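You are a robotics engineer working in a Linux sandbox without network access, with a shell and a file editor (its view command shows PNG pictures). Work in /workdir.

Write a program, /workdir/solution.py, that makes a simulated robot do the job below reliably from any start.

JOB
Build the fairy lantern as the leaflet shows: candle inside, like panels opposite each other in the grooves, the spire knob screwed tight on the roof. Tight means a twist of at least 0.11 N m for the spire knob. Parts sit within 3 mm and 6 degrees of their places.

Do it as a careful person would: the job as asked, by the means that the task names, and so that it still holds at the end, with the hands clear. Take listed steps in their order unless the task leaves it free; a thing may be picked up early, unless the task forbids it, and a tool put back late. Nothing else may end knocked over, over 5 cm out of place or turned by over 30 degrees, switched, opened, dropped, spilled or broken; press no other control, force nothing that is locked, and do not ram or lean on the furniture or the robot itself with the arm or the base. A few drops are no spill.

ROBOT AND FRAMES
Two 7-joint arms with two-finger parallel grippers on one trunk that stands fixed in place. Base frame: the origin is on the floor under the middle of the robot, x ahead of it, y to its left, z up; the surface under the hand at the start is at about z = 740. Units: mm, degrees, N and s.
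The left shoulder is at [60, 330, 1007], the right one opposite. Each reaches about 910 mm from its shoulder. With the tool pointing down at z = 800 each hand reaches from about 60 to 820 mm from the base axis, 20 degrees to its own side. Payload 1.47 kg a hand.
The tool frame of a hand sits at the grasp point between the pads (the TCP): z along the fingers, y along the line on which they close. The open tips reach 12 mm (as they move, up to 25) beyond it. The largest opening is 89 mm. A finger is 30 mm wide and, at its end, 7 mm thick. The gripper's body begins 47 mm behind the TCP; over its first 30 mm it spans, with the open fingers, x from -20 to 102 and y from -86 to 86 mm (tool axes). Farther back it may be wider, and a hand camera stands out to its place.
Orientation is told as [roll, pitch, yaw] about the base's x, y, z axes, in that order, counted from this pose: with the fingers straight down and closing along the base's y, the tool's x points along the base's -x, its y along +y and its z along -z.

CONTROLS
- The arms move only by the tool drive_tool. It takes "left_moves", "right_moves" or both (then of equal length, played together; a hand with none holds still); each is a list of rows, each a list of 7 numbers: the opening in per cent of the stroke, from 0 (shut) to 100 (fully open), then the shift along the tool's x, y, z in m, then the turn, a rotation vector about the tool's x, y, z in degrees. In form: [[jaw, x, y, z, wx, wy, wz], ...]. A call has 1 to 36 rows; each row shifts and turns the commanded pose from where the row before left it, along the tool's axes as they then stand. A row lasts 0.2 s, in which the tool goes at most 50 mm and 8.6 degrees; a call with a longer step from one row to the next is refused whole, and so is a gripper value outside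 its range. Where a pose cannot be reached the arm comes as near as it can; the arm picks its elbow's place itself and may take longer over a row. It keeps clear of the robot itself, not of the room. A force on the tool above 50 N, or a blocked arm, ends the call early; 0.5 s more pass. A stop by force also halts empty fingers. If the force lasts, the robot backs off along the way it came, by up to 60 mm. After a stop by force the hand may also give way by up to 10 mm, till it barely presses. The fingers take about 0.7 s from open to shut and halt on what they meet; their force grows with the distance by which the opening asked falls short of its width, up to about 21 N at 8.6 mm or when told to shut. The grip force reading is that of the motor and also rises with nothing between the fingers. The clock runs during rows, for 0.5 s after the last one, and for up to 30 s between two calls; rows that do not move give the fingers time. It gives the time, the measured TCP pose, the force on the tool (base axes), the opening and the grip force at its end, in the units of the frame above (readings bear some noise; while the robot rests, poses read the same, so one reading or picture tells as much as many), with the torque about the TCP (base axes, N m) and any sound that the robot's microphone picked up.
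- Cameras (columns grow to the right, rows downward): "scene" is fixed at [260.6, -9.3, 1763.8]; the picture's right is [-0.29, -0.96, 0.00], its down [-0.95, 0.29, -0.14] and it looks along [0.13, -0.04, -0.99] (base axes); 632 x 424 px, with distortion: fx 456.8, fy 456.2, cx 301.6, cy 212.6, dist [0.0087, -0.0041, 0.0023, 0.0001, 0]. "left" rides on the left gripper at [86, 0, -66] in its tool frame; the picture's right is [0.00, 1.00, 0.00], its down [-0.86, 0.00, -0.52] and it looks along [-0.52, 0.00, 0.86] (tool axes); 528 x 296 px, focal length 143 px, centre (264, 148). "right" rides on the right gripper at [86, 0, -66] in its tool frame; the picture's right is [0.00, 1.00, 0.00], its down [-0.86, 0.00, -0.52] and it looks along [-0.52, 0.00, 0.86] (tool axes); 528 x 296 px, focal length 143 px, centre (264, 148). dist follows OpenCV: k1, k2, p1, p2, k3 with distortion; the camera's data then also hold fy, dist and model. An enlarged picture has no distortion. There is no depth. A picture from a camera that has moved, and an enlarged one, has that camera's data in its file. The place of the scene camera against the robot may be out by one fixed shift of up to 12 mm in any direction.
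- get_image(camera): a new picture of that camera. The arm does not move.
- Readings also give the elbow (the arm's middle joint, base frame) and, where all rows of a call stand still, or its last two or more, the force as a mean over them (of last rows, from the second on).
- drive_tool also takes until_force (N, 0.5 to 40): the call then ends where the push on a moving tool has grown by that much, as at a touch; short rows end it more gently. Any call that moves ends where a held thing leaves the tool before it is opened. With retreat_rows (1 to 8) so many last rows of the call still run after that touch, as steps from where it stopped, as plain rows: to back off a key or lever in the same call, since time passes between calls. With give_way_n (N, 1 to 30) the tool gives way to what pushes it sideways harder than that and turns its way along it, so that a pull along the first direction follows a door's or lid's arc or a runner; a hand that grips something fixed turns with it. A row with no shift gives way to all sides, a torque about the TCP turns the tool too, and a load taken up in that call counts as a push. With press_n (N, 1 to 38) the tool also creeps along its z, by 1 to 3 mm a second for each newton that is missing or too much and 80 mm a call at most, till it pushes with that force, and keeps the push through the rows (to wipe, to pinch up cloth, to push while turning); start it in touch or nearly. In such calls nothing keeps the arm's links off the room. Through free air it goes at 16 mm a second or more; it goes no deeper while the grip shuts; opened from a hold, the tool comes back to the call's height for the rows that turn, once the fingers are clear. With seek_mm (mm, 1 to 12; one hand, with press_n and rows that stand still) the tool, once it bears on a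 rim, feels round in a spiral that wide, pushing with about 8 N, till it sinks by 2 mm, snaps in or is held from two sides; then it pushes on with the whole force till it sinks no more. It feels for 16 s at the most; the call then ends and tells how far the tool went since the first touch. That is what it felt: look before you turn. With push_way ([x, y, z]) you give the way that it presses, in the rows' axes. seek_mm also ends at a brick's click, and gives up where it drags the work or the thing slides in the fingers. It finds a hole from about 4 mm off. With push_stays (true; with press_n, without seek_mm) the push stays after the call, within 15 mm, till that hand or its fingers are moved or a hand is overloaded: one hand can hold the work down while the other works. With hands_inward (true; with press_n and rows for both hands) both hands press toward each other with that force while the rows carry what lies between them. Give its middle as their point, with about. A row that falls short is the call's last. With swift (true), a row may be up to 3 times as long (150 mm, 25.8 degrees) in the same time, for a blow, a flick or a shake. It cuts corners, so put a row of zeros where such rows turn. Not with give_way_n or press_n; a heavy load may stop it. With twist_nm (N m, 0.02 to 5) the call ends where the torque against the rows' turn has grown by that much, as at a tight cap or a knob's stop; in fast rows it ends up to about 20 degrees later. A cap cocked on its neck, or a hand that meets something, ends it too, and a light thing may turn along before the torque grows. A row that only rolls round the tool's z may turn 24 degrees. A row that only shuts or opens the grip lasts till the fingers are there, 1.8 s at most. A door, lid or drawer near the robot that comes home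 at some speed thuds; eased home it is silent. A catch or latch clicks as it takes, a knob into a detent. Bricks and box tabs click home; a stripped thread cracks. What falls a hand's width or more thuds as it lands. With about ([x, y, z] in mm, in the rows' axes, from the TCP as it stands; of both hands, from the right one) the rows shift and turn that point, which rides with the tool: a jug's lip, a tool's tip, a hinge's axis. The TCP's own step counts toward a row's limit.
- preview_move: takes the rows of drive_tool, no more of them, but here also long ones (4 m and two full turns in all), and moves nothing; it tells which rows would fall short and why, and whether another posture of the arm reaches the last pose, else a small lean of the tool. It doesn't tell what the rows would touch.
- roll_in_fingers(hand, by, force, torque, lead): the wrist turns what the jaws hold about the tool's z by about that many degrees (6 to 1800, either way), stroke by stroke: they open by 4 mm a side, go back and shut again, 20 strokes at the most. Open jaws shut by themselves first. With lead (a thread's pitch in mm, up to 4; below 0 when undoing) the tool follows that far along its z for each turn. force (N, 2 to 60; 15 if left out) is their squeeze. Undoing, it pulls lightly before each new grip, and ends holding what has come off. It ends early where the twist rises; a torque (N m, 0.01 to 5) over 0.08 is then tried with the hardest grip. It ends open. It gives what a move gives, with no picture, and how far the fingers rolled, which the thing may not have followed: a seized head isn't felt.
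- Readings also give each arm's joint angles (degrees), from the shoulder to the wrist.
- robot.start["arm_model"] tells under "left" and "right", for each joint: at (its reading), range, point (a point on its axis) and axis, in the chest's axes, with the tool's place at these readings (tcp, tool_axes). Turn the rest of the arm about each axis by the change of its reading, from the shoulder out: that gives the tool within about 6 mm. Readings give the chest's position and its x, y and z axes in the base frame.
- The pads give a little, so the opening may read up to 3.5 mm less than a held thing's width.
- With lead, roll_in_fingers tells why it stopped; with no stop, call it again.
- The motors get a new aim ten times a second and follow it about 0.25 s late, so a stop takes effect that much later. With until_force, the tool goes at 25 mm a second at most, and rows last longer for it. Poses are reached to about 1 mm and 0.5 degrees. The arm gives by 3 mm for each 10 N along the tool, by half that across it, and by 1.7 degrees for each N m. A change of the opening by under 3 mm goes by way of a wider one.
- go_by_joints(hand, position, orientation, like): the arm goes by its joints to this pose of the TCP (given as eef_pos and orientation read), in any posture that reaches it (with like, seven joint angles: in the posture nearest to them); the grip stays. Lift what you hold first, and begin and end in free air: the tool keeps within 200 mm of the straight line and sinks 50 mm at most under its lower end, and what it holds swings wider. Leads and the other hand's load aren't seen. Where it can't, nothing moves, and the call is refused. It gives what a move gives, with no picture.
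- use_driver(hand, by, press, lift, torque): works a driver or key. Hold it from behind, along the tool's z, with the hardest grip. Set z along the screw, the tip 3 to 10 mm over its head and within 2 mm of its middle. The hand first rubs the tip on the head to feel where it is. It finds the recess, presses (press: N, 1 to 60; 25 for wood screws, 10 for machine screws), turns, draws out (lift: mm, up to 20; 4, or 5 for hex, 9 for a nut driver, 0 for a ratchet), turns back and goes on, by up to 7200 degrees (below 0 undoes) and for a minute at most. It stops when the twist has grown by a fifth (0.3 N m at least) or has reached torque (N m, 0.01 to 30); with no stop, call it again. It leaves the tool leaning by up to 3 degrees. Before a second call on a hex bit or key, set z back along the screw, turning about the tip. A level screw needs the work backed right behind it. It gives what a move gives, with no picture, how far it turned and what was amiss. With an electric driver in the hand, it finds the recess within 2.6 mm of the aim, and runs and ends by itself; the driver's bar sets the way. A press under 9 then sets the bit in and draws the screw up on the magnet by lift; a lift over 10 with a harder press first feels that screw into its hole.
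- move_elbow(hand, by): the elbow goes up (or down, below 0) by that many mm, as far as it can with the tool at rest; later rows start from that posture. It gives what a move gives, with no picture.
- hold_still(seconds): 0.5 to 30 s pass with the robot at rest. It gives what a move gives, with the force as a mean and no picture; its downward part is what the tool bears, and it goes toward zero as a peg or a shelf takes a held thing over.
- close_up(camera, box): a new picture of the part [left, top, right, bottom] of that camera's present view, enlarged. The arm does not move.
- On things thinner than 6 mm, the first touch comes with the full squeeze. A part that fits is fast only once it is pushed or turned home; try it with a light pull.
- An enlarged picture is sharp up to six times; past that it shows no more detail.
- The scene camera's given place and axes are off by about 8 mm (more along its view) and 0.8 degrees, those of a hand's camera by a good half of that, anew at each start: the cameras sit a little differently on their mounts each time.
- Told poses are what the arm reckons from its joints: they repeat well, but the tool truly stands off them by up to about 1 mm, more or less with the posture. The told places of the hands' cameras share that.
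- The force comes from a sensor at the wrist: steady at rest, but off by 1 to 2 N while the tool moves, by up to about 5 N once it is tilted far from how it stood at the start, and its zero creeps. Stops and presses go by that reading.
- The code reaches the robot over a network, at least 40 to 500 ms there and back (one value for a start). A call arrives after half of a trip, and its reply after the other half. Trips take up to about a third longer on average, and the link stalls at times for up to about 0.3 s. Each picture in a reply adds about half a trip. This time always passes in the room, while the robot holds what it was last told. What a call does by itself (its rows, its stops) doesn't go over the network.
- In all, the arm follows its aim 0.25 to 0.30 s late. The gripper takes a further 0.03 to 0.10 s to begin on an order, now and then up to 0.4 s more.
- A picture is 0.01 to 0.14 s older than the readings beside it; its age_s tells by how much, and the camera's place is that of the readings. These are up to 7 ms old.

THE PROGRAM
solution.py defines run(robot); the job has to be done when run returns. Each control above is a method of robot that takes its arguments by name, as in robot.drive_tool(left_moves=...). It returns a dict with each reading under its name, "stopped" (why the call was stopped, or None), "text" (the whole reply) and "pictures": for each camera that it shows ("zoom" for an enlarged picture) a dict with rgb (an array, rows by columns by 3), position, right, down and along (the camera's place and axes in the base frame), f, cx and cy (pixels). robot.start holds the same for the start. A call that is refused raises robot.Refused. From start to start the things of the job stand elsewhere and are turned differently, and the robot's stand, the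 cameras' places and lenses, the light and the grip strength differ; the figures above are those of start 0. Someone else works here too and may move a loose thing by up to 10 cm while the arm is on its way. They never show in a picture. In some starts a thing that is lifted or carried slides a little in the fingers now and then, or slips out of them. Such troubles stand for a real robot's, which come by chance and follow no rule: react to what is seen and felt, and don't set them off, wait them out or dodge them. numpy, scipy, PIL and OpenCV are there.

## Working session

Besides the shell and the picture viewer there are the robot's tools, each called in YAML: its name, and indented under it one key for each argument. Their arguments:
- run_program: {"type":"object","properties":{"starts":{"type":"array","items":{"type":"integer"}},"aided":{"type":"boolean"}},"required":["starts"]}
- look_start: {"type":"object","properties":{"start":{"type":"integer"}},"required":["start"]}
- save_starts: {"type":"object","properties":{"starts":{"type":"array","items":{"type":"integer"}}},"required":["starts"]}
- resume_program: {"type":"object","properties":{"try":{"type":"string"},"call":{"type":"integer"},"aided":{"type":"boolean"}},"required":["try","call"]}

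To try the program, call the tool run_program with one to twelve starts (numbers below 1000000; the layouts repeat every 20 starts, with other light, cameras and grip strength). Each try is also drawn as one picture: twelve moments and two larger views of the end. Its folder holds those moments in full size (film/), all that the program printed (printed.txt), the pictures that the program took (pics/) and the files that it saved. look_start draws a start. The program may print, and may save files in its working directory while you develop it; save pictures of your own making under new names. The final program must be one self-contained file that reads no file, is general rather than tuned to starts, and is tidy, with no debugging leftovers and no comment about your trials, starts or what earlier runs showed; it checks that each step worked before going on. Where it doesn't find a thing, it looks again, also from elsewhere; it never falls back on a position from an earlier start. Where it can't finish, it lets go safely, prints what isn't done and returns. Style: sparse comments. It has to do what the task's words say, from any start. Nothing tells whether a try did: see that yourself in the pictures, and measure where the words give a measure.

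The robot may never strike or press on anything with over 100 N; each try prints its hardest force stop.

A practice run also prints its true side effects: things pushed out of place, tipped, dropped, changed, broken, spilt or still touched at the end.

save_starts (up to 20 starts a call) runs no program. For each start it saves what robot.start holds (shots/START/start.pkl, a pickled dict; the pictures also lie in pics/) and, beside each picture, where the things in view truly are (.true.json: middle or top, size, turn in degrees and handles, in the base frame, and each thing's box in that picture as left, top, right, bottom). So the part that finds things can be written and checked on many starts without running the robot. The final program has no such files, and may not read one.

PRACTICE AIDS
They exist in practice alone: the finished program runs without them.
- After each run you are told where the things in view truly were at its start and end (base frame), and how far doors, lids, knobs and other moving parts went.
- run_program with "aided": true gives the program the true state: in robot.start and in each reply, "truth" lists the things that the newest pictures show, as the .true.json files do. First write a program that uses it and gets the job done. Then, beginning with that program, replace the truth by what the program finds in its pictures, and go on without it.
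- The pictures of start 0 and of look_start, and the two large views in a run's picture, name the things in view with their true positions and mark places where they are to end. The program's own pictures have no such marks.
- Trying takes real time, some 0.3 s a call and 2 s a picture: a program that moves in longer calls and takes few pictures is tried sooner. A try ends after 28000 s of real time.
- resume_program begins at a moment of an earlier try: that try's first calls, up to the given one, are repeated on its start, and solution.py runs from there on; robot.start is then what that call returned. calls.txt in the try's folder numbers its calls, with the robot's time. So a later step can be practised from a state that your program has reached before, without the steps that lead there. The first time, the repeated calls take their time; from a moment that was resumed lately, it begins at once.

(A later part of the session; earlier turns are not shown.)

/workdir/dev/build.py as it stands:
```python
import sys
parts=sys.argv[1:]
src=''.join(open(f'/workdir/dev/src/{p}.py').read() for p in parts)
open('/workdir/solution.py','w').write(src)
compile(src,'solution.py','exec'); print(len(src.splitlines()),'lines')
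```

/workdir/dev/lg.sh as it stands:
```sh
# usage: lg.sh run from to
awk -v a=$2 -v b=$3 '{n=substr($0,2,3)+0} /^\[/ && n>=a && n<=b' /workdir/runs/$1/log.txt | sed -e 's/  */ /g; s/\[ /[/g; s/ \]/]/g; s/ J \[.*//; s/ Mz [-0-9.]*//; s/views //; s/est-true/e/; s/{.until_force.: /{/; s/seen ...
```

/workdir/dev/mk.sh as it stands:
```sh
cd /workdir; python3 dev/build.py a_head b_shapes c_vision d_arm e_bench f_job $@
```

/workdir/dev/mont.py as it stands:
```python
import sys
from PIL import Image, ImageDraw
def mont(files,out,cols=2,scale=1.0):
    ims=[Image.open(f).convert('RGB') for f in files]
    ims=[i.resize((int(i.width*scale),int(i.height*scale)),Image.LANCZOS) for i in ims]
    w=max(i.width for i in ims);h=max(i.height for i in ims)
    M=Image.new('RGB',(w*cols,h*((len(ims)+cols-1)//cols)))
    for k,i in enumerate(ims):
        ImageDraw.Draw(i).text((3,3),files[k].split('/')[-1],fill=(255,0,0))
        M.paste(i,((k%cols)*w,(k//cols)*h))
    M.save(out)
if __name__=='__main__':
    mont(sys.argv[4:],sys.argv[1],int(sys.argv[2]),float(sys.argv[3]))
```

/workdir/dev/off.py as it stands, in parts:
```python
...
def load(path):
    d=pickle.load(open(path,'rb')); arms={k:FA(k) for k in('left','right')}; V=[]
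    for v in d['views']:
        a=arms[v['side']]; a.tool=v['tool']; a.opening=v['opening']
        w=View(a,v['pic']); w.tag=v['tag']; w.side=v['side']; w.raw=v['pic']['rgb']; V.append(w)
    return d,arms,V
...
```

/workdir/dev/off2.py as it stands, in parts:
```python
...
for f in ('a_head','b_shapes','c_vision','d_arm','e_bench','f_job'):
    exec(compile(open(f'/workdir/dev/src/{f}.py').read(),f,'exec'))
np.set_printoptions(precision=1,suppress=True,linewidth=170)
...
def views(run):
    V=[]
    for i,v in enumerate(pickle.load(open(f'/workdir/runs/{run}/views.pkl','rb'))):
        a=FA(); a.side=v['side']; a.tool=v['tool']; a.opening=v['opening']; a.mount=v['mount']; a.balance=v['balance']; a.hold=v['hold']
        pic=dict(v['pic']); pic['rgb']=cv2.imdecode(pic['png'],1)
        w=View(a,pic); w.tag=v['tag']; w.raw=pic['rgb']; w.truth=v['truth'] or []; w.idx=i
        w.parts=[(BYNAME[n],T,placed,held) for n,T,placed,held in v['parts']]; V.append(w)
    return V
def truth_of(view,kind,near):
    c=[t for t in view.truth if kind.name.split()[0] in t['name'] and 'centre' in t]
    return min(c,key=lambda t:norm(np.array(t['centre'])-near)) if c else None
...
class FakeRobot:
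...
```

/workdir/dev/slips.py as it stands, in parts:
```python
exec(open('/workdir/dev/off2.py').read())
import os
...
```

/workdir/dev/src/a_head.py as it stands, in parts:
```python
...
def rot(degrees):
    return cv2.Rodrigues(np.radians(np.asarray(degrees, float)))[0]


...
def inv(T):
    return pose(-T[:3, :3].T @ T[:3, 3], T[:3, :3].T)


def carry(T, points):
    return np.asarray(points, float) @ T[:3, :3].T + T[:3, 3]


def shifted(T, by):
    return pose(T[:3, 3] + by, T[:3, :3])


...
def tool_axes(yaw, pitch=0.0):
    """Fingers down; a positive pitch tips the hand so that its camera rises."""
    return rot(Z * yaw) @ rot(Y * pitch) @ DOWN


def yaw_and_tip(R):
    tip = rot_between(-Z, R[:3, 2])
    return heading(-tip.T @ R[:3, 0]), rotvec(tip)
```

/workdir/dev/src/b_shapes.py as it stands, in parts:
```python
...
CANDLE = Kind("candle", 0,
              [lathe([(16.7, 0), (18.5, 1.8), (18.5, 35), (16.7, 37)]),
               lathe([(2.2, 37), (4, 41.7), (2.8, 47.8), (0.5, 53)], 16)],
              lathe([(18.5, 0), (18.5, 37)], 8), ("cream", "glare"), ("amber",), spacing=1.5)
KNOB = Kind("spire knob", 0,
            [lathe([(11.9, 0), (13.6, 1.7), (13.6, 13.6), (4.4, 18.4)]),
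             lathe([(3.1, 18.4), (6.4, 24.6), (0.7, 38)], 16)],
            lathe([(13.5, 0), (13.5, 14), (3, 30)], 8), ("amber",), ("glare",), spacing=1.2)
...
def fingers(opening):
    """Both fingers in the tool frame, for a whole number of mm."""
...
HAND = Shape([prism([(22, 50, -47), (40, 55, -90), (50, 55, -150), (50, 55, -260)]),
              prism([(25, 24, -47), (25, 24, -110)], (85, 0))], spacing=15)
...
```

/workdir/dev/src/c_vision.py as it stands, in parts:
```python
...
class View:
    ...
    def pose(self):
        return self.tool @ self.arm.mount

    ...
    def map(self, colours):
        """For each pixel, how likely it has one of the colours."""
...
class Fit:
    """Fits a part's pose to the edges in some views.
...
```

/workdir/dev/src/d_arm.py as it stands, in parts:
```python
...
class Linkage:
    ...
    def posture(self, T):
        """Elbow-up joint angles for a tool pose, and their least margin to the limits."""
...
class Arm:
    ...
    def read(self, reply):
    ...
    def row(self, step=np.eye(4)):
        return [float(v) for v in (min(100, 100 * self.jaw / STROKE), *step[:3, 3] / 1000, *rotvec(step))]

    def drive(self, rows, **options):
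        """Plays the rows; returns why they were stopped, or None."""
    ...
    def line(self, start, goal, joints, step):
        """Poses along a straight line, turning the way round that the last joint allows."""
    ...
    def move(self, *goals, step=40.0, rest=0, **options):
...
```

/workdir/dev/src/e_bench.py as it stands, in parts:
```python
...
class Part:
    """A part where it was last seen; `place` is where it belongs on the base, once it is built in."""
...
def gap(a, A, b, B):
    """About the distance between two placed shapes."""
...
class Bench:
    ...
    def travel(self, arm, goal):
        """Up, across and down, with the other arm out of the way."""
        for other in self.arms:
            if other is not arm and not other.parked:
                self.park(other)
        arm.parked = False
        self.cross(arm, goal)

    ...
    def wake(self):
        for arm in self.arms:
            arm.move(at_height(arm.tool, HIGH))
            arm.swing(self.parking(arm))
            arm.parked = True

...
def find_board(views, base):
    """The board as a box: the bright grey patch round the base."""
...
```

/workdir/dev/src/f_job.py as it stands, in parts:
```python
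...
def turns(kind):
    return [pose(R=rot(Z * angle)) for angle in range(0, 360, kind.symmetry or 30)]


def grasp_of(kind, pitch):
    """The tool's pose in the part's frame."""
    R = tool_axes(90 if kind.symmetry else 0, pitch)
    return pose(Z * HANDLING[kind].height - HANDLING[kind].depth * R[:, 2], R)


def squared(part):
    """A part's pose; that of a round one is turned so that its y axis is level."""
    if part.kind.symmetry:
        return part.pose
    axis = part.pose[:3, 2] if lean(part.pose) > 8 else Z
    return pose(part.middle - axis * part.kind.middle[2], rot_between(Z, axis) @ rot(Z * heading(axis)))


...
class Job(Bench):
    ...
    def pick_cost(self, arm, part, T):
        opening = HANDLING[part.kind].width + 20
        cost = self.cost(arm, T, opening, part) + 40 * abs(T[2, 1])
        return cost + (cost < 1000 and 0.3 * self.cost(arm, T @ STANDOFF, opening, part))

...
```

View /tmp/m1.png

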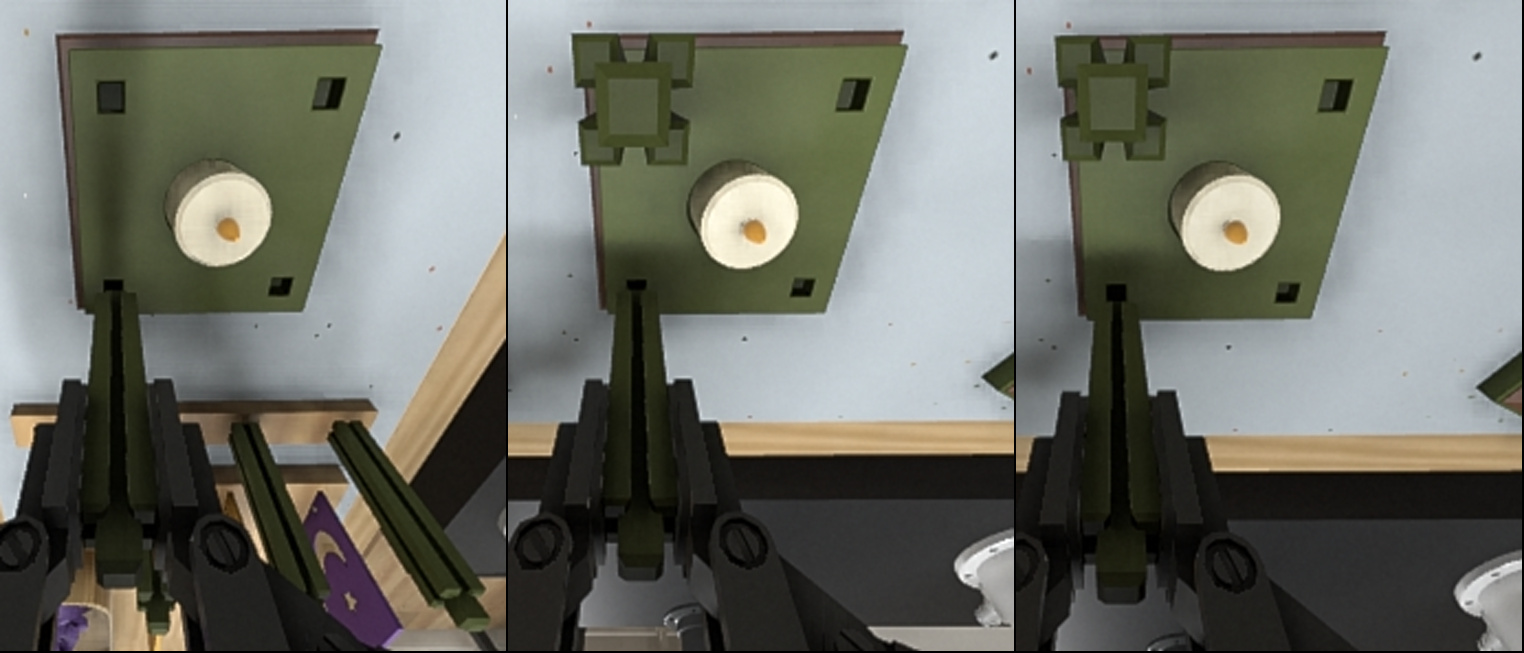

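```bash
cd /workdir; for s in 100 101 105 106 108 112 115 116; do echo -n "$s: "; grep -B1 "] calibrate" runs/011_start$s/log.txt | grep -v '^--' | sed -e 's/.*est-true \(\[[^]]*\]\).*/\1/; s/.*calibrate \(.*\) bal.*/\1/' | tr -s ' \n' ' '; echo; done; sh dev/lg.sh 011_start101 280 304 | grep -v plan; sh dev/lg.sh 011_start105 212 250 | grep -v plan
```

```text
100: [ 0.1 0.5 -1. ] right [-3.1 -0.6 9.1] [-0.2 -0. -0.3] [-0.2 -0.1 -0.2] left [ 0.4 -4.7 1.4] [ 0.3 0.7 -0. ] 
101: [ 0.2 0.1 -0. ] right [ 3.4 -2.2 -5.8] [-0.5 0.1 0.4] [-0.5 1.1 -1.3] left [-0.6 0.4 3.4] [-0.7 0.5 -0.3] 
105: [-0.3 0.5 -0.4] right [ 2.2 0.9 -0.3] [ 0.1 -0. -0.1] [-1. 0.1 0.5] left [ -3.2 1. -11.2] [-0.1 -0.3 -0.6] 
106: [-0.2 0.2 -0.9] right [-2.5 4.9 -6.3] [-0.1 -0.3 -0. ] [-0.1 -0.1 0.1] left [2.2 1.7 1.1] [ 0.4 -0.1 -0.5] 
108: [ 0. -1. -0.4] right [ 3.3 0.5 -5.8] [-0.6 -0.5 0.1] [-0.2 -0.4 -0.5] left [-0.5 -6.2 7.4] [ 0.4 -0.1 0.5] 
112: [-0.2 0.5 -0.1] right [-0.3 -4.5 -7.9] [ 0.2 0.2 -0. ] [-0.5 0.3 -1.1] left [3. 1.2 4.4] [-0.4 -0.1 0.1] 
115: [-0. 0.6 -0.3] right [-1. 0.7 1. ] [-0.4 0.3 0.5] [ 0.3 0.2 -1.2] left [ 1.3 -4.8 6.9] [0.2 0.4 0.2] 
116: [-0.3 -0.2 0.1] right [-5.9 3.6 -8.5] [ 0.1 0.4 -0.2] [-0.3 0.1 -0.6] left [-3.3 -2.2 -0.9] [-0.3 0.1 -0.4] 
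[281 478] fit star [67, 68] sc 0.82 [83 86] moved [1.7 -0.7 1 -1.4 -0 -0.8] [565.6 347.5 801.5] lean 3.7 yaw 0.3 | e [-1.4 0.5 -1.5] tilt 4 yaw -90.0
[283 482] fit star [67, 68, 69] sc 0.83 [83 86 82] moved [0.1 -0.1 0.2 -0.1 0 0.1] [565.7 347.5 801.7] lean 3.6 yaw 0.4 | e [-1.3 0.5 -1.3] tilt 4 yaw -90.0
[287 489] settle err [-0.1 -0 -0.5] cmd [-0.2 0.6 -0.6] 
[289 492] pick left tcp [560.7 347.7 876.4] yaw 90 tip [0.2 -3.3] w 3.1 F [0.1 -0.3 -0.2]
[291 497] fit star [70] sc 0.77 [84] moved [-0 -0 -0 0 0 -0] [545.6 41.7 941.4] lean 0.1 yaw 90.5 | e [0.6 0.7 -1.6] tilt 0 yaw 0.0
[291 497] fit star [70] sc 0.77 [84] moved [0.3 -0 -1.2 0 0 -0] [545.9 41.7 942.5] lean 0.1 yaw 90.5 | e [0.9 0.7 -0.5] tilt 0 yaw 0.0
[291 497] fit base [70] sc 0.70 [71] moved [0.3 0.6 0.2 -0 0 0] [545.4 85.1 759.9] lean 0.0 yaw 0.7 | e [0.4 0.1 -1.1] tilt 0 yaw -90.0
[296 503] settle err [-0.1 -0.4 0.3] cmd [-0.4 0.3 0.1] 
[297 508] drive 24 {6} left tcp [545.8 42.4 863.2] yaw -179 tip [0.1 0.2] w 3.1 F [0.2 0 3.7]
[297 508] put dz -0.9 left tcp [545.8 42.4 863.2] yaw -179 tip [0.1 0.2] w 3.1 F [0.2 0 3.7]
[304 519] fit base [71, 72] sc 0.64 [56 71] moved [-0.6 0.7 0.2 0 -0 -0.1] [544.7 85.8 759.9] lean 0.0 yaw 0.6 | e [-0.3 0.8 -1.1] tilt 0 yaw -90.0
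[304 519] fit star [71, 72] sc 0.68 [72 67] moved [-1 -0.6 4.1 0.3 0.1 1.2] [545.8 42.4 823.4] lean 0.3 yaw 91.8 | e [0.8 0.4 3.4] tilt 0 yaw 1.0
[304 519] TROUBLE in inspect : a star sits 4.2 mm and 1.3 degrees off
[212 386] fit moon [51] sc 0.78 [84] moved [-0 0.1 -0 -0 -0 0] [585.3 -63.7 942.6] lean 0.1 yaw -179.2 | e [-0.7 0.3 0.6] tilt 0 yaw 91.0
[212 386] fit moon [51] sc 0.78 [84] moved [1 0 -3 -0 -0.3 0] [585.3 -62.8 945.6] lean 0.3 yaw -179.2 | e [-0.7 1.2 3.6] tilt 0 yaw 91.0
[212 386] fit base [51] sc 0.73 [74] moved [0.1 -0.4 0.1 -0 0 0.1] [543.4 -64.9 761.6] lean 0.0 yaw 0.9 | e [-1.6 0.1 0.6] tilt 0 yaw -90.0
[217 392] settle err [-0.6 0.1 0.1] cmd [0 0 0.1] 
[218 398] drive 24 {6} STOPPED left tcp [586 -65.5 864.9] yaw -89 tip [-0.3 -0.2] w 3.2 F [0.1 0 0.2]
[218 398] put dz -0.2 left tcp [586 -65.5 864.9] yaw -89 tip [-0.3 -0.2] w 3.2 F [0.1 0 0.2]
[228 416] fit base [52, 53] sc 0.73 [74 72] moved [-0.1 -0 -0 0 0 -0] [543.3 -64.9 761.5] lean 0.0 yaw 0.9 | e [-1.7 0.1 0.5] tilt 0 yaw -90.0
[228 416] fit moon [52, 53] sc 0.78 [83 82] moved [0.6 -0.1 -3.2 0.1 1.2 0.3] [586.4 -64.3 817.7] lean 1.2 yaw 1.2 | e [-0.6 0.7 -2.3] tilt 0 yaw 91.0
[228 416] TROUBLE in inspect : a moon sits 3.3 mm and 1.3 degrees off
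[234 428] fit moon [54, 55] sc 0.87 [89 89] moved [-0.1 1.3 -0.1 2.2 -0.4 0.8] [425.8 196.5 804.3] lean 3.8 yaw 0.6 | e [-1.2 -0.5 1.3] tilt 4 yaw -90.0
[238 433] fit moon [54, 55, 56] sc 0.88 [89 90 88] moved [-0.2 0.1 -0.2 0 -0 -0.1] [425.6 196.5 804.1] lean 3.8 yaw 0.5 | e [-1.4 -0.5 1.1] tilt 4 yaw -90.0
[244 443] settle err [-0.2 -0.3 -0.4] cmd [-0.5 -0.1 -0.5] 
[246 446] pick left tcp [420.4 196.6 878.3] yaw 91 tip [0.1 -3.8] w 3.2 F [0.5 -0.3 -0.5]
[248 453] fit moon [57] sc 0.72 [78] moved [0 0 -0 0 0 0] [586.4 -63.8 943.8] lean 0.1 yaw -179.1 | e [-0.6 0.2 0.8] tilt 0 yaw 91.0
[248 453] fit moon [57] sc 0.73 [79] moved [1.4 0 -1.7 0 1.4 -0] [586.3 -61.6 945.5] lean 1.5 yaw -179.1 | e [-0.7 2.4 2.5] tilt 0 yaw 91.0
[248 453] fit base [57] sc 0.75 [75] moved [0.3 0.1 0.2 0 0 -0.1] [543.6 -64.8 761.7] lean 0.0 yaw 0.8 | e [-1.4 0.2 0.7] tilt 0 yaw -90.0
```

```bash
cd /workdir; cat > dev/src/z_exp.py <<'EOF'

def run(robot):
    import pickle
    np.set_printoptions(precision=1, suppress=True, linewidth=200)
    J = Job(robot); J.wake(); out = {}
    for arm in J.arms:
        rec = []
        def note(tag): rec.append((tag, arm.aim.copy(), arm.tool.copy(), arm.joints.copy()))
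        P = pose((480, -10, 960), tool_axes(90 * arm.outward + 0))
        J.travel(arm, P); note('at')
        for k in range(3): arm.drive([arm.row()] * 2); note('rest')
        for ax, name in ((X, 'x'), (Y, 'y')):
            for sg in (1, -1, 1):
                for k in range(10):
                    arm.move(shifted(arm.aim, sg * 0.3 * ax), rest=1); note(name)
        for rep in range(3):
            for k in range(5): arm.move(shifted(arm.aim, -Z * 4), rest=1); note('down')
            arm.move(shifted(arm.aim, Z * 20), rest=1); note('up')
        for rep in range(4):
            arm.move(shifted(arm.aim, -Z * 20), step=5, until_force=6); note('gdown')
            arm.move(shifted(arm.aim, Z * 20), rest=1); note('up')
        for rep in range(8):
            d = np.r_[np.random.uniform(-1, 1, 2), 0]
            arm.move(shifted(arm.aim, d + 8 * Z), shifted(arm.aim, d), step=4, rest=1); note('hop')
        for rep in range(8):
            d = np.r_[np.random.uniform(-1, 1, 2), 0]
            g = shifted(arm.aim, d)
            arm.move(shifted(g, np.array([4., 4, 4])), g, step=3, rest=1); note('diag')
        out[arm.side] = rec
    pickle.dump(out, open('exp.pkl', 'wb'))
EOF
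sh dev/mk.sh z_exp
```

```text
1263 lines
```

run_program:
  starts: [108]
  aided: true

```text
start 108: the program ran to its end; ended at 305 s after 219 calls; force stops 0; side effects: none; picture: runs/012_start108/film.png
truly, at the start (base frame, mm): electric candle middle [558.0, 73.0, 777.0], turned 99.0 degrees; grooved post middle [330.0, 195.0, 813.0], turned -90.0 degrees; grooved post middle [400.0, 195.0, 813.0], turned -90.0 degrees; grooved post middle [470.0, 195.0, 813.0], turned -90.0 degrees; grooved post middle [540.0, 195.0, 813.0], turned -90.0 degrees; moon panel middle [327.0, 297.0, 803.0], turned -90.0 degrees; star panel middle [397.0, 297.0, 803.0], turned -90.0 degrees; moon panel middle [537.0, 297.0, 803.0], turned -90.0 degrees; star panel middle [467.0, 297.0, 803.0], turned -90.0 degrees; lantern roof middle [348.0, -236.0, 785.0], turned 152.0 degrees; spire knob middle [576.0, -51.0, 770.0], turned 95.0 degrees; lantern base middle [445.0, 35.0, 761.0], turned -90.0 degrees; lantern project board middle [435.0, 35.0, 754.0], turned -90.0 degrees; lantern leaflet middle [714.0, -61.0, 873.0], turned -88.0 degrees; purple t-shirt middle [625.0, 544.0, 775.0], its own corners (two of the hem, then the upper outer ends) [[668.0, 544.0, 745.0], [625.0, 560.0, 745.0], [576.0, 624.0, 745.0], [636.0, 438.0, 747.0]], the middle of its top edge [575.0, 519.0, 745.0], 20% lying open; shirt basket middle [620.0, 540.0, 765.0], turned -90.0 degrees
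truly, at the end (base frame, mm): electric candle middle [558.0, 73.0, 777.0], turned 99.0 degrees; grooved post middle [330.0, 195.0, 813.0], turned -90.0 degrees; grooved post middle [400.0, 195.0, 813.0], turned -90.0 degrees; grooved post middle [470.0, 195.0, 813.0], turned -90.0 degrees; grooved post middle [540.0, 195.0, 813.0], turned -90.0 degrees; moon panel middle [327.0, 297.0, 803.0], turned -90.0 degrees; star panel middle [397.0, 297.0, 803.0], turned -90.0 degrees; moon panel middle [537.0, 297.0, 803.0], turned -90.0 degrees; star panel middle [467.0, 297.0, 803.0], turned -90.0 degrees; lantern roof middle [348.0, -236.0, 785.0], turned 152.0 degrees; spire knob middle [576.0, -51.0, 770.0], turned 95.0 degrees; lantern base middle [445.0, 35.0, 761.0], turned -90.0 degrees; lantern project board middle [435.0, 35.0, 754.0], turned -90.0 degrees; lantern leaflet middle [714.0, -61.0, 873.0], turned -88.0 degrees; purple t-shirt middle [625.0, 544.0, 775.0], its own corners (two of the hem, then the upper outer ends) [[668.0, 544.0, 745.0], [625.0, 560.0, 745.0], [576.0, 624.0, 745.0], [636.0, 438.0, 747.0]], the middle of its top edge [575.0, 519.0, 745.0], 20% lying open; shirt basket middle [620.0, 540.0, 765.0], turned -90.0 degrees
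```

```bash
cd /workdir; cat > /tmp/t.py <<'EOF'
exec(open('/workdir/dev/off2.py').read())
import matplotlib; matplotlib.use('Agg'); import matplotlib.pyplot as plt
o=pickle.load(open('/workdir/runs/012_start108/exp.pkl','rb'))
fig,ax=plt.subplots(4,1,figsize=(15,10))
for k,(s,rec) in enumerate(o.items()):
    A=np.array([carry(r[1],Z*95) for r in rec]); M=np.array([carry(r[2],Z*95) for r in rec]); C=np.array([r[2][:3,3] for r in rec])
    for j in (0,1):
        a=ax[2*k+j]; a.plot(A[:,j]-A[0,j],'k.-',label='cmd'); a.plot(M[:,j]-A[0,j],'r.-',label='foot'); a.plot(C[:,j]-A[0,j],'b.-',label='tcp'); a.set_ylabel(s+' '+'xy'[j]); a.grid()
        for i,r in enumerate(rec):
            if i==0 or rec[i-1][0]!=r[0]: a.text(i,a.get_ylim()[0],r[0],rotation=90,fontsize=7)
ax[0].legend(); plt.tight_layout(); plt.savefig('/tmp/m1.png',dpi=95)
EOF
python3 /tmp/t.py 2>&1 | tail -3
```

```text
    import matplotlib; matplotlib.use('Agg'); import matplotlib.pyplot as plt
    ^^^^^^^^^^^^^^^^^
ModuleNotFoundError: No module named 'matplotlib'
```

View /tmp/m1.png

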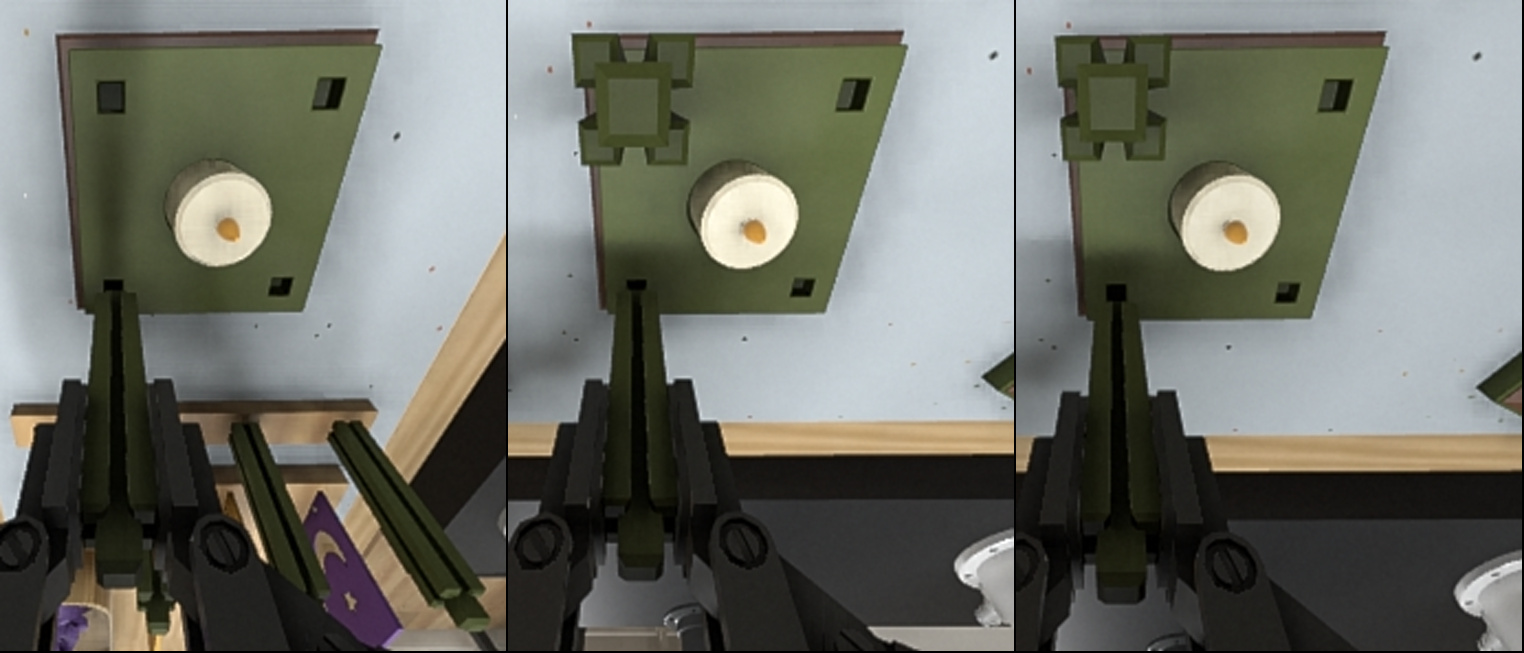

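```bash
cd /workdir; cat > /tmp/t.py <<'EOF'
exec(open('/workdir/dev/off2.py').read())
o=pickle.load(open('/workdir/runs/012_start108/exp.pkl','rb'))
im=np.full((880,1400,3),255,np.uint8)
for k,(s,rec) in enumerate(o.items()):
    A=np.array([carry(r[1],Z*95) for r in rec]); M=np.array([carry(r[2],Z*95) for r in rec]); C=np.array([r[2][:3,3] for r in rec])
    for j in (0,1):
        y0=(2*k+j)*220+140
        for g in range(-2,5): cv2.line(im,(0,y0-30*g),(1400,y0-30*g),(225,225,225))
        for D,c in ((A,(0,0,0)),(M,(0,0,255)),(C,(255,0,0))):
            P=np.c_[20+13*np.arange(len(D)),y0-30*(D[:,j]-A[0,j])].astype(np.int32); cv2.polylines(im,[P],False,c,1,cv2.LINE_AA)
            for p in P: cv2.circle(im,tuple(map(int,p)),2,c,-1)
        cv2.putText(im,s+' '+'xy'[j],(0,y0-100),0,.5,(0,0,0))
        for i,r in enumerate(rec):
            if (i==0 or rec[i-1][0]!=r[0]) and r[0]!='up': cv2.putText(im,r[0][:4],(14+13*i,y0+72),0,.35,(0,110,0))
cv2.imwrite('/tmp/m1.png',im)
EOF
python3 /tmp/t.py 2>&1 | tail -3
```

```text
(no output)
```

View /tmp/m1.png

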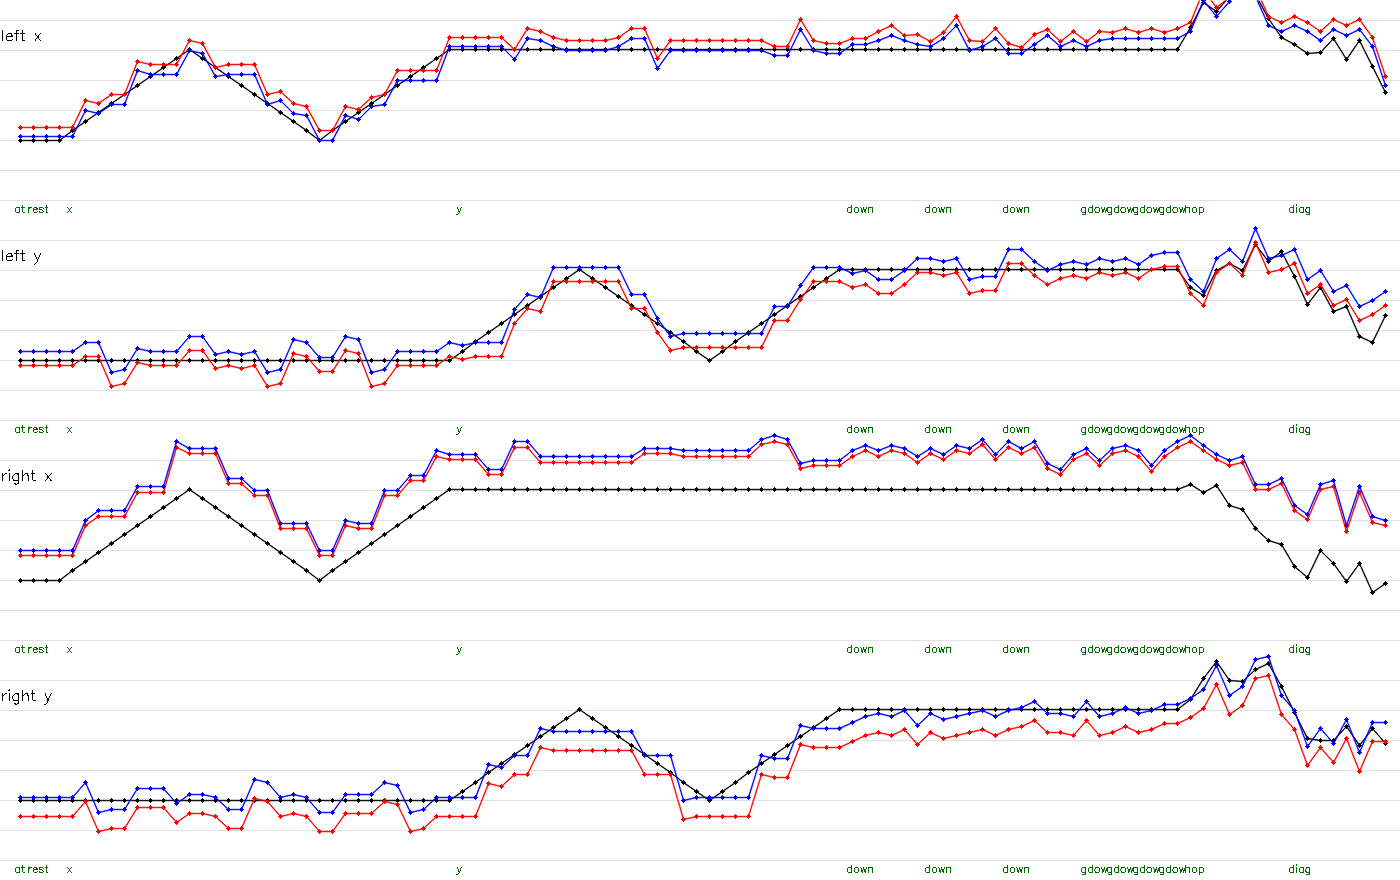

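```bash
cd /workdir; sh dev/lg.sh 011_start112 56 84 | grep -v "settle" | head -16; echo; sh dev/lg.sh 011_start115 205 245 | grep -v "plan" | tail -19; echo;  sh dev/lg.sh 011_start101 448 478 | grep -v "plan" | tail -12
```

```text
[56 95] fit base [12, 13, 14, 15, 16, 17] sc 0.86 [86 88 83 87 85 88] moved [-0.3 -0.1 -1.1 0 0 -0.7] [544.6 -64.7 759.8] lean 0.0 yaw -0.7 | e [-0.4 0.3 -1.2] tilt 0 yaw
[56 95] fit base [12, 13, 14, 15, 16, 17, 0, 1, 2] sc 0.87 [86 88 83 87 86 88 0 0 88] moved [-0 0 0.1 0 -0 0.1] [544.5 -64.7 759.9] lean 0.0 yaw -0.5 | e [-0.5 0.3 -1.1] 
[56 95] calibrate left [3 1.2 4.4] [-0.4 -0.1 0.1] bal [1.0299999713897705, 1.0, 0.9900000095367432] 
[56 95] take_stock 
[56 95] plan candle cost 69.4 right at [327 103.8 757] pitch 70 -> [0 0 14] 
[64 131] fit candle [18, 19] sc 0.62 [59 68] moved [1.3 -0.5 -0.5 -0.8 1.2 -0] [327.4 102.9 758.1] lean 90.7 yaw -90.2 | e [0.4 -0.1 0.1] tilt 90 yaw -88.0
[64 131] fit candle [18, 19] sc 0.63 [59 69] moved [-0.3 -3.5 -1.2 18.5 -6.8 -0] [327.5 102.9 758.1] lean 90.8 yaw 94.0 | e [0.5 -0.1 0.1] tilt 90 yaw -88.0
[64 131] plan candle cost 66.7 right at [327.5 102.9 758.1] pitch 70 -> [0 0 14] cpu 3.0
[68 142] fit candle [18, 19, 20] sc 0.69 [59 69 84] moved [-0 0.2 0.1 -0.3 -0.4 -0] [327.4 102.7 758.2] lean 90.4 yaw 1.6 | e [0.4 -0.3 0.2] tilt 90 yaw -88.0
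[73 151] pick right tcp [326.7 102.3 800.8] yaw 2 tip [0.8 -20.6] w 36.4 F [-0.2 0.2 -0.4]
[75 158] fit candle [21] sc 0.63 [69] moved [0 -0 0 -0 0 -0] [544.4 -64.2 808.4] lean 0.1 yaw 119.7 | e [0.4 -0.2 -0.6] tilt 0 yaw -95.0
[75 158] fit candle [21] sc 0.62 [68] moved [0.2 -0 -0.1 -0 0.3 -0] [544.4 -64.2 808.7] lean 0.3 yaw 119.7 | e [0.4 -0.2 -0.3] tilt 0 yaw -95.0
[75 158] fit base [21] sc 0.74 [76] moved [0.3 0.2 0.1 0 -0 0.5] [544.9 -64.5 760] lean 0.0 yaw -0.0 | e [-0.1 0.5 -1] tilt 0 yaw -90.0
[81 165] drive 3 {6} STOPPED right tcp [551.7 -75.6 793.3] yaw -60 tip [60.6 34.6] w 35.9 F [0.2 0.2 0.5]
[82 166] drive 2 {6} STOPPED right tcp [551.8 -75.8 793.3] yaw -60 tip [60.6 34.6] w 35.9 F [0.4 0 0.4]
[84 168] fit candle [22] sc 0.65 [71] moved [0 -0 0 -0 0 -0] [545.4 -64 808.2] lean 0.2 yaw 120.1 | e [0.4 0 -0.8] tilt 0 yaw -94.0

[215 362] fit moon [50, 51, 52] sc 0.87 [88 89 88] moved [0.1 -0 0.1 0 0.1 0] [537.5 247.3 802.7] lean 3.4 yaw 0.1 | e [0.5 0.3 -0.3] tilt 4 yaw -90.0
[221 371] settle err [0.3 0.1 -0.7] cmd [-0.1 -0.2 1.1] 
[223 374] pick left tcp [532.1 246.9 877.4] yaw 90 tip [-0.3 -3.5] w 3.3 F [0.3 0.1 -0.4]
[225 378] fit moon [53] sc 0.73 [79] moved [0 -0 -0 -0 0 -0] [402.7 -14.2 941.4] lean 0.5 yaw -0.2 | e [0.7 -0.2 3.4] tilt 1 yaw -90.0
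[225 378] fit moon [53] sc 0.78 [86] moved [0.7 -0 4.4 -0 0.1 0] [402.7 -15.1 937] lean 0.6 yaw -0.2 | e [0.7 -1.1 -1] tilt 1 yaw -90.0
[225 378] fit base [53] sc 0.75 [76] moved [0.1 -0.3 0.1 0 0 -0.3] [445.3 -14.8 759.8] lean 0.0 yaw -0.5 | e [0.3 0.2 -1.2] tilt 0 yaw -90.0
[230 383] settle err [-0.2 -0.3 -0.1] cmd [-0 -0.4 -0.6] 
[231 388] drive 24 {6} STOPPED left tcp [403 -14.7 869.7] yaw 89 tip [-0.8 0] w 3.3 F [0 0.3 1]
[233 392] fit moon [54] sc 0.73 [80] moved [0 -0 0 0 0 -0] [402.6 -15.7 940.8] lean 0.5 yaw -0.6 | e [0.6 0.3 3.8] tilt 0 yaw -91.0
[233 392] fit moon [54] sc 0.79 [86] moved [0.7 -0 4.3 -0 -0.1 -0] [402.6 -16.5 936.5] lean 0.4 yaw -0.6 | e [0.6 -0.5 -0.5] tilt 0 yaw -91.0
[233 392] fit base [54] sc 0.76 [77] moved [0.3 0.1 0.1 0 0 0.1] [445.6 -14.7 759.9] lean 0.0 yaw -0.3 | e [0.6 0.3 -1.1] tilt 0 yaw -90.0
[238 398] settle err [-0.1 0.3 0.2] cmd [-0.2 1.1 0.5] 
[239 403] drive 24 {6} STOPPED left tcp [402.5 -14.7 869.5] yaw 90 tip [-0.4 0] w 3.3 F [0.2 0.2 0.6]
[241 407] fit moon [55] sc 0.74 [80] moved [0 -0 0 0 0 -0] [402.6 -15.6 942] lean 0.0 yaw -0.2 | e [0.6 0.4 4] tilt 0 yaw -90.0
[241 407] fit moon [55] sc 0.78 [85] moved [0.6 -0 4.6 -0 -0.2 -0] [402.6 -16.1 937.5] lean 0.2 yaw -0.2 | e [0.6 -0.1 -0.5] tilt 0 yaw -90.0
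[241 407] fit base [55] sc 0.76 [77] moved [-0.3 -0.1 0.2 0 0 0] [445.3 -14.8 760] lean 0.0 yaw -0.3 | e [0.3 0.2 -1] tilt 0 yaw -90.0
[243 409] settle err [0 -0.1 -0.2] cmd [0 0.9 0.1] 
[244 415] drive 24 {6} STOPPED left tcp [402.9 -14.1 869.6] yaw 90 tip [-0.3 0] w 3.3 F [0.2 0.3 0.6]
[245 418] TROUBLE in put : a moon does not go into its place

[460 798] drive 4 {6} STOPPED right tcp [549 89.9 946.7] yaw -90 tip [-0.2 -0.4] w 30.0 F [0 0.3 -0.3]
[461 799] drive 2 {6} STOPPED right tcp [549 90 946.6] yaw -90 tip [-0.2 -0.4] w 30.0 F [0.2 0.4 -0.2]
[463 801] fit roof [107] sc 0.79 [82] moved [-0 -0.1 0 0.1 0 0] [547.7 90.2 933.6] lean 0.2 yaw 0.2 | e [-0.3 0.2 -0.4] tilt 0 yaw 90.0
[463 801] fit roof [107] sc 0.79 [82] moved [-0.1 -0.1 0.1 0.1 0.1 0] [547.8 90.1 933.6] lean 0.2 yaw 0.2 | e [-0.2 0.1 -0.4] tilt 0 yaw 90.0
[463 801] fit base [107] sc 0.35 [36] moved [0 2.5 -0 0 -0 -0] [548.4 93 760.1] lean 0.3 yaw 0.1 | e [3.4 8 -0.9] tilt 0 yaw -90.0
[463 801] fit base [107] sc 0.50 [53] moved [0.2 5.4 -0.1 -0 -0 -0.2] [548.5 95.6 760.1] lean 0.3 yaw 0.0 | e [3.5 10.6 -0.9] tilt 0 yaw -90.0
[468 808] settle err [-0.5 0.1 0] cmd [0.4 -0.1 0.2] 
[469 809] drive 2 {6} right tcp [548.4 94.3 956.7] yaw -90 tip [-0.2 -0.3] w 30.0 F [0.2 0.1 -1.6]
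[469 809] put dz 5.5 right tcp [548.4 94.3 956.7] yaw -90 tip [-0.2 -0.3] w 30.0 F [0.2 0.1 -1.6]
[478 824] fit base [108, 109] sc 0.02 [3 2] moved [0.1 -0 -0 0 0 -0] [548.6 95.6 761.1] lean 0.6 yaw -0.2 | e [3.6 10.6 0.1] tilt 0 yaw -90.0
[478 824] fit base [108, 109] sc 0.02 [3 2] moved [0.1 -0.1 -0 0 0 0] [548.6 95.6 761.1] lean 0.6 yaw -0.2 | e [3.6 10.6 0.1] tilt 0 yaw -90.0
[478 824] TROUBLE in inspect : a base is not where it was
```

```bash
cd /workdir; cat > dev/ed.py <<'EOF'
def sub(f,a,b):
    p=f'/workdir/dev/src/{f}.py'; s=open(p).read(); assert s.count(a)==1,(f,a,s.count(a)); open(p,'w').write(s.replace(a,b))
def between(f,a,b,new):
    """replace from a up to (not including) b"""
    p=f'/workdir/dev/src/{f}.py'; s=open(p).read(); i=s.index(a); j=s.index(b,i+1) if b else len(s); open(p,'w').write(s[:i]+new+s[j:])
EOF
python3 - <<'EOF'
exec(open('/workdir/dev/ed.py').read())
sub('a_head','''    return pose(-T[:3, :3].T @ T[:3, 3], T[:3, :3].T)
''','''    return np.linalg.inv(T)
''')
EOF
cat > /tmp/t.py <<'EOF'
exec(open('/workdir/dev/off2.py').read())
for s in (100,101,105,108,115,116):
    V=views(f'011_start{s}'); out=[]
    for v in V:
        if v.tag=='put' and V[v.idx-1].tag=='pick' and v.idx<90:
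            k,P=[(k,P) for k,P,p,h in v.parts if h][0]; O=[(k,T) for k,T,p,h in v.parts if not h]
            c=carry(P,k.middle); t=truth_of(v,k,c); tz=c[2]-t['centre'][2]
            fr=pose(c,v.tool[:3,:3])
            F=[Fit(k,shifted(P,-Z*d),[v],[.3,.3,1.5,.2,.2,.5],frame=fr,others=O,spread=1.2) for d in (0,3,6,9)]
            b=max(F,key=lambda f:f.score)
            out.append(f"{k.name[:2]}{tz:.0f}>{c[2]-carry(F[0].pose,k.middle)[2]:.0f}/{c[2]-carry(b.pose,k.middle)[2]:.0f}+{100*(b.score-F[0].score):.0f}")
    print(s,*out)
EOF
python3 /tmp/t.py | sed 's/-0/0/g'
```

```text
100 ca0>1/1+0 po0>0/0+0 po0>0/0+0 po0>0/0+0 po-1>0/0+0 mo0>0/0+0 mo0>0/0+0 st0>0/0+0 st0>0/0+0 ro-1>0/0+0 sp0>0/0+0
101 ca-3>1/1+0 po-1>0/0+0 po-1>0/0+0 po-1>0/0+0 po-2>0/0+0 mo-1>0/0+0 mo-2>0/0+0 st-2>0/0+0 st-2>0/0+0 st0>0/0+0 st-1>0/0+0 st-2>0/0+0
105 ca-2>0/0+0 po-1>0/0+0 po0>-1/-1+0 po0>0/0+0 po1>0/0+0 mo1>0/0+0 mo1>0/0+0
108 ca-2>0/0+0 po0>1/1+0 po2>1/5+14 po-1>0/0+0 po-1>0/0+0 mo0>0/0+0 mo0>0/0+0 st0>0/0+0 st4>0/3+4
115 ca2>2/3+16 po-1>1/3+4 po-2>0/0+0 po-1>0/0+0 po-1>1/1+0 mo3>0/6+6
116 ca0>0/0+0 po3>0/3+10 po0>0/0+0 po0>0/0+0 po0>0/0+0 mo-1>0/0+0 mo-1>0/0+0 st0>0/0+0 st-1>0/0+0 ro0>0/0+0
```

```bash
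cd /workdir; grep -A13 "take_stock" runs/011_start106/log.txt | grep -E "candle|knob"; cat > /tmp/t.py <<'EOF'
exec(open('/workdir/dev/off2.py').read())
def job(run,n,i):
    V=views(run); J=Job(FakeRobot(n)); J.parts=[Part(k,T) for k,T,p,h in V[i].parts]; J.base=J.parts[0]; J.board_z=751
    J.fixtures.append(find_board(V[:6],J.base.pose)); return J,V
J,V=job('011_start106',6,-1)
axis=rot(Y*-90)@rot(Z*180)
J.parts=[J.base,Part(CANDLE,pose(np.array([172,216,758.5])-rot(Y*-90)@CANDLE.middle,rot(Y*-90))),Part(KNOB,pose(np.array([206,141,762])-rot(Y*-35)@KNOB.middle,rot(Y*-35)))]
for part in J.parts[1:]:
  for arm in J.arms:
    for pitch in (0,15,-15,30,-30,50,-50,70,-70,90,-90):
        best=None
        for turn in turns(part.kind):
            T=squared(part)@turn@grasp_of(part.kind,pitch); c=J.pick_cost(arm,part,T)
            if best is None or c<best[0]: best=(c,T)
        c,T=best; hand=(fingers(57),HAND)
        g=[round(min(gap(p,T,s,S) for p in hand)) for s,S in J.fixtures]
        if c<1000 or pitch==70: print(part.kind.name,arm.side,pitch,round(c),'yaw %.0f'%yaw_and_tip(T)[0],yaw_and_tip(T)[1][:2],'gaps',g,'tab %.0f'%min(carry(T,p.corners)[:,2].min()-740 for p in hand),'margin %.0f'%arm.linkage.posture(T)[1])
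EOF
python3 /tmp/t.py; python3 dev/mont.py /tmp/m1.png 2 1.2 runs/011_start106/film/$(ls runs/011_start106/film | sed -n 12p) runs/011_start116/film/$(ls runs/011_start116/film | sed -n 11p)
```

```text
      spire knob [206.5 140.5 763.1] lean 34
      candle [173.1 215.1 758.8] lean 92 cpu 19.4
[ 56   107] TROUBLE in plan : no hand can take a candle to its place
candle left 70 1049 yaw -67 [116.8 -85. ] gaps [27, 222, 64, 27] tab -247 margin 38
candle right 70 1051 yaw -0 [  0. -20.] gaps [-11, 219, 89, 29] tab 6 margin 89
candle right 90 32 yaw -0 [0. 0.] gaps [20, 225, 119, 35] tab 11 margin 73
candle right -90 25 yaw 180 [0. 0.] gaps [21, 238, 119, 35] tab 11 margin 97
spire knob left 70 1065 yaw -40 [55.2 12.8] gaps [114, 140, 95, 7] tab -17 margin 26
spire knob right 0 47 yaw 180 [  0. -35.] gaps [43, 149, 25, 7] tab 2 margin 45
spire knob right 15 48 yaw -0 [  0. -20.] gaps [56, 148, 51, 4] tab 5 margin 83
spire knob right -15 40 yaw 180 [  0. -20.] gaps [56, 159, 51, 4] tab 5 margin 66
spire knob right 70 1053 yaw -0 [ 0. 35.] gaps [88, 195, 62, -2] tab 2 margin 33
```

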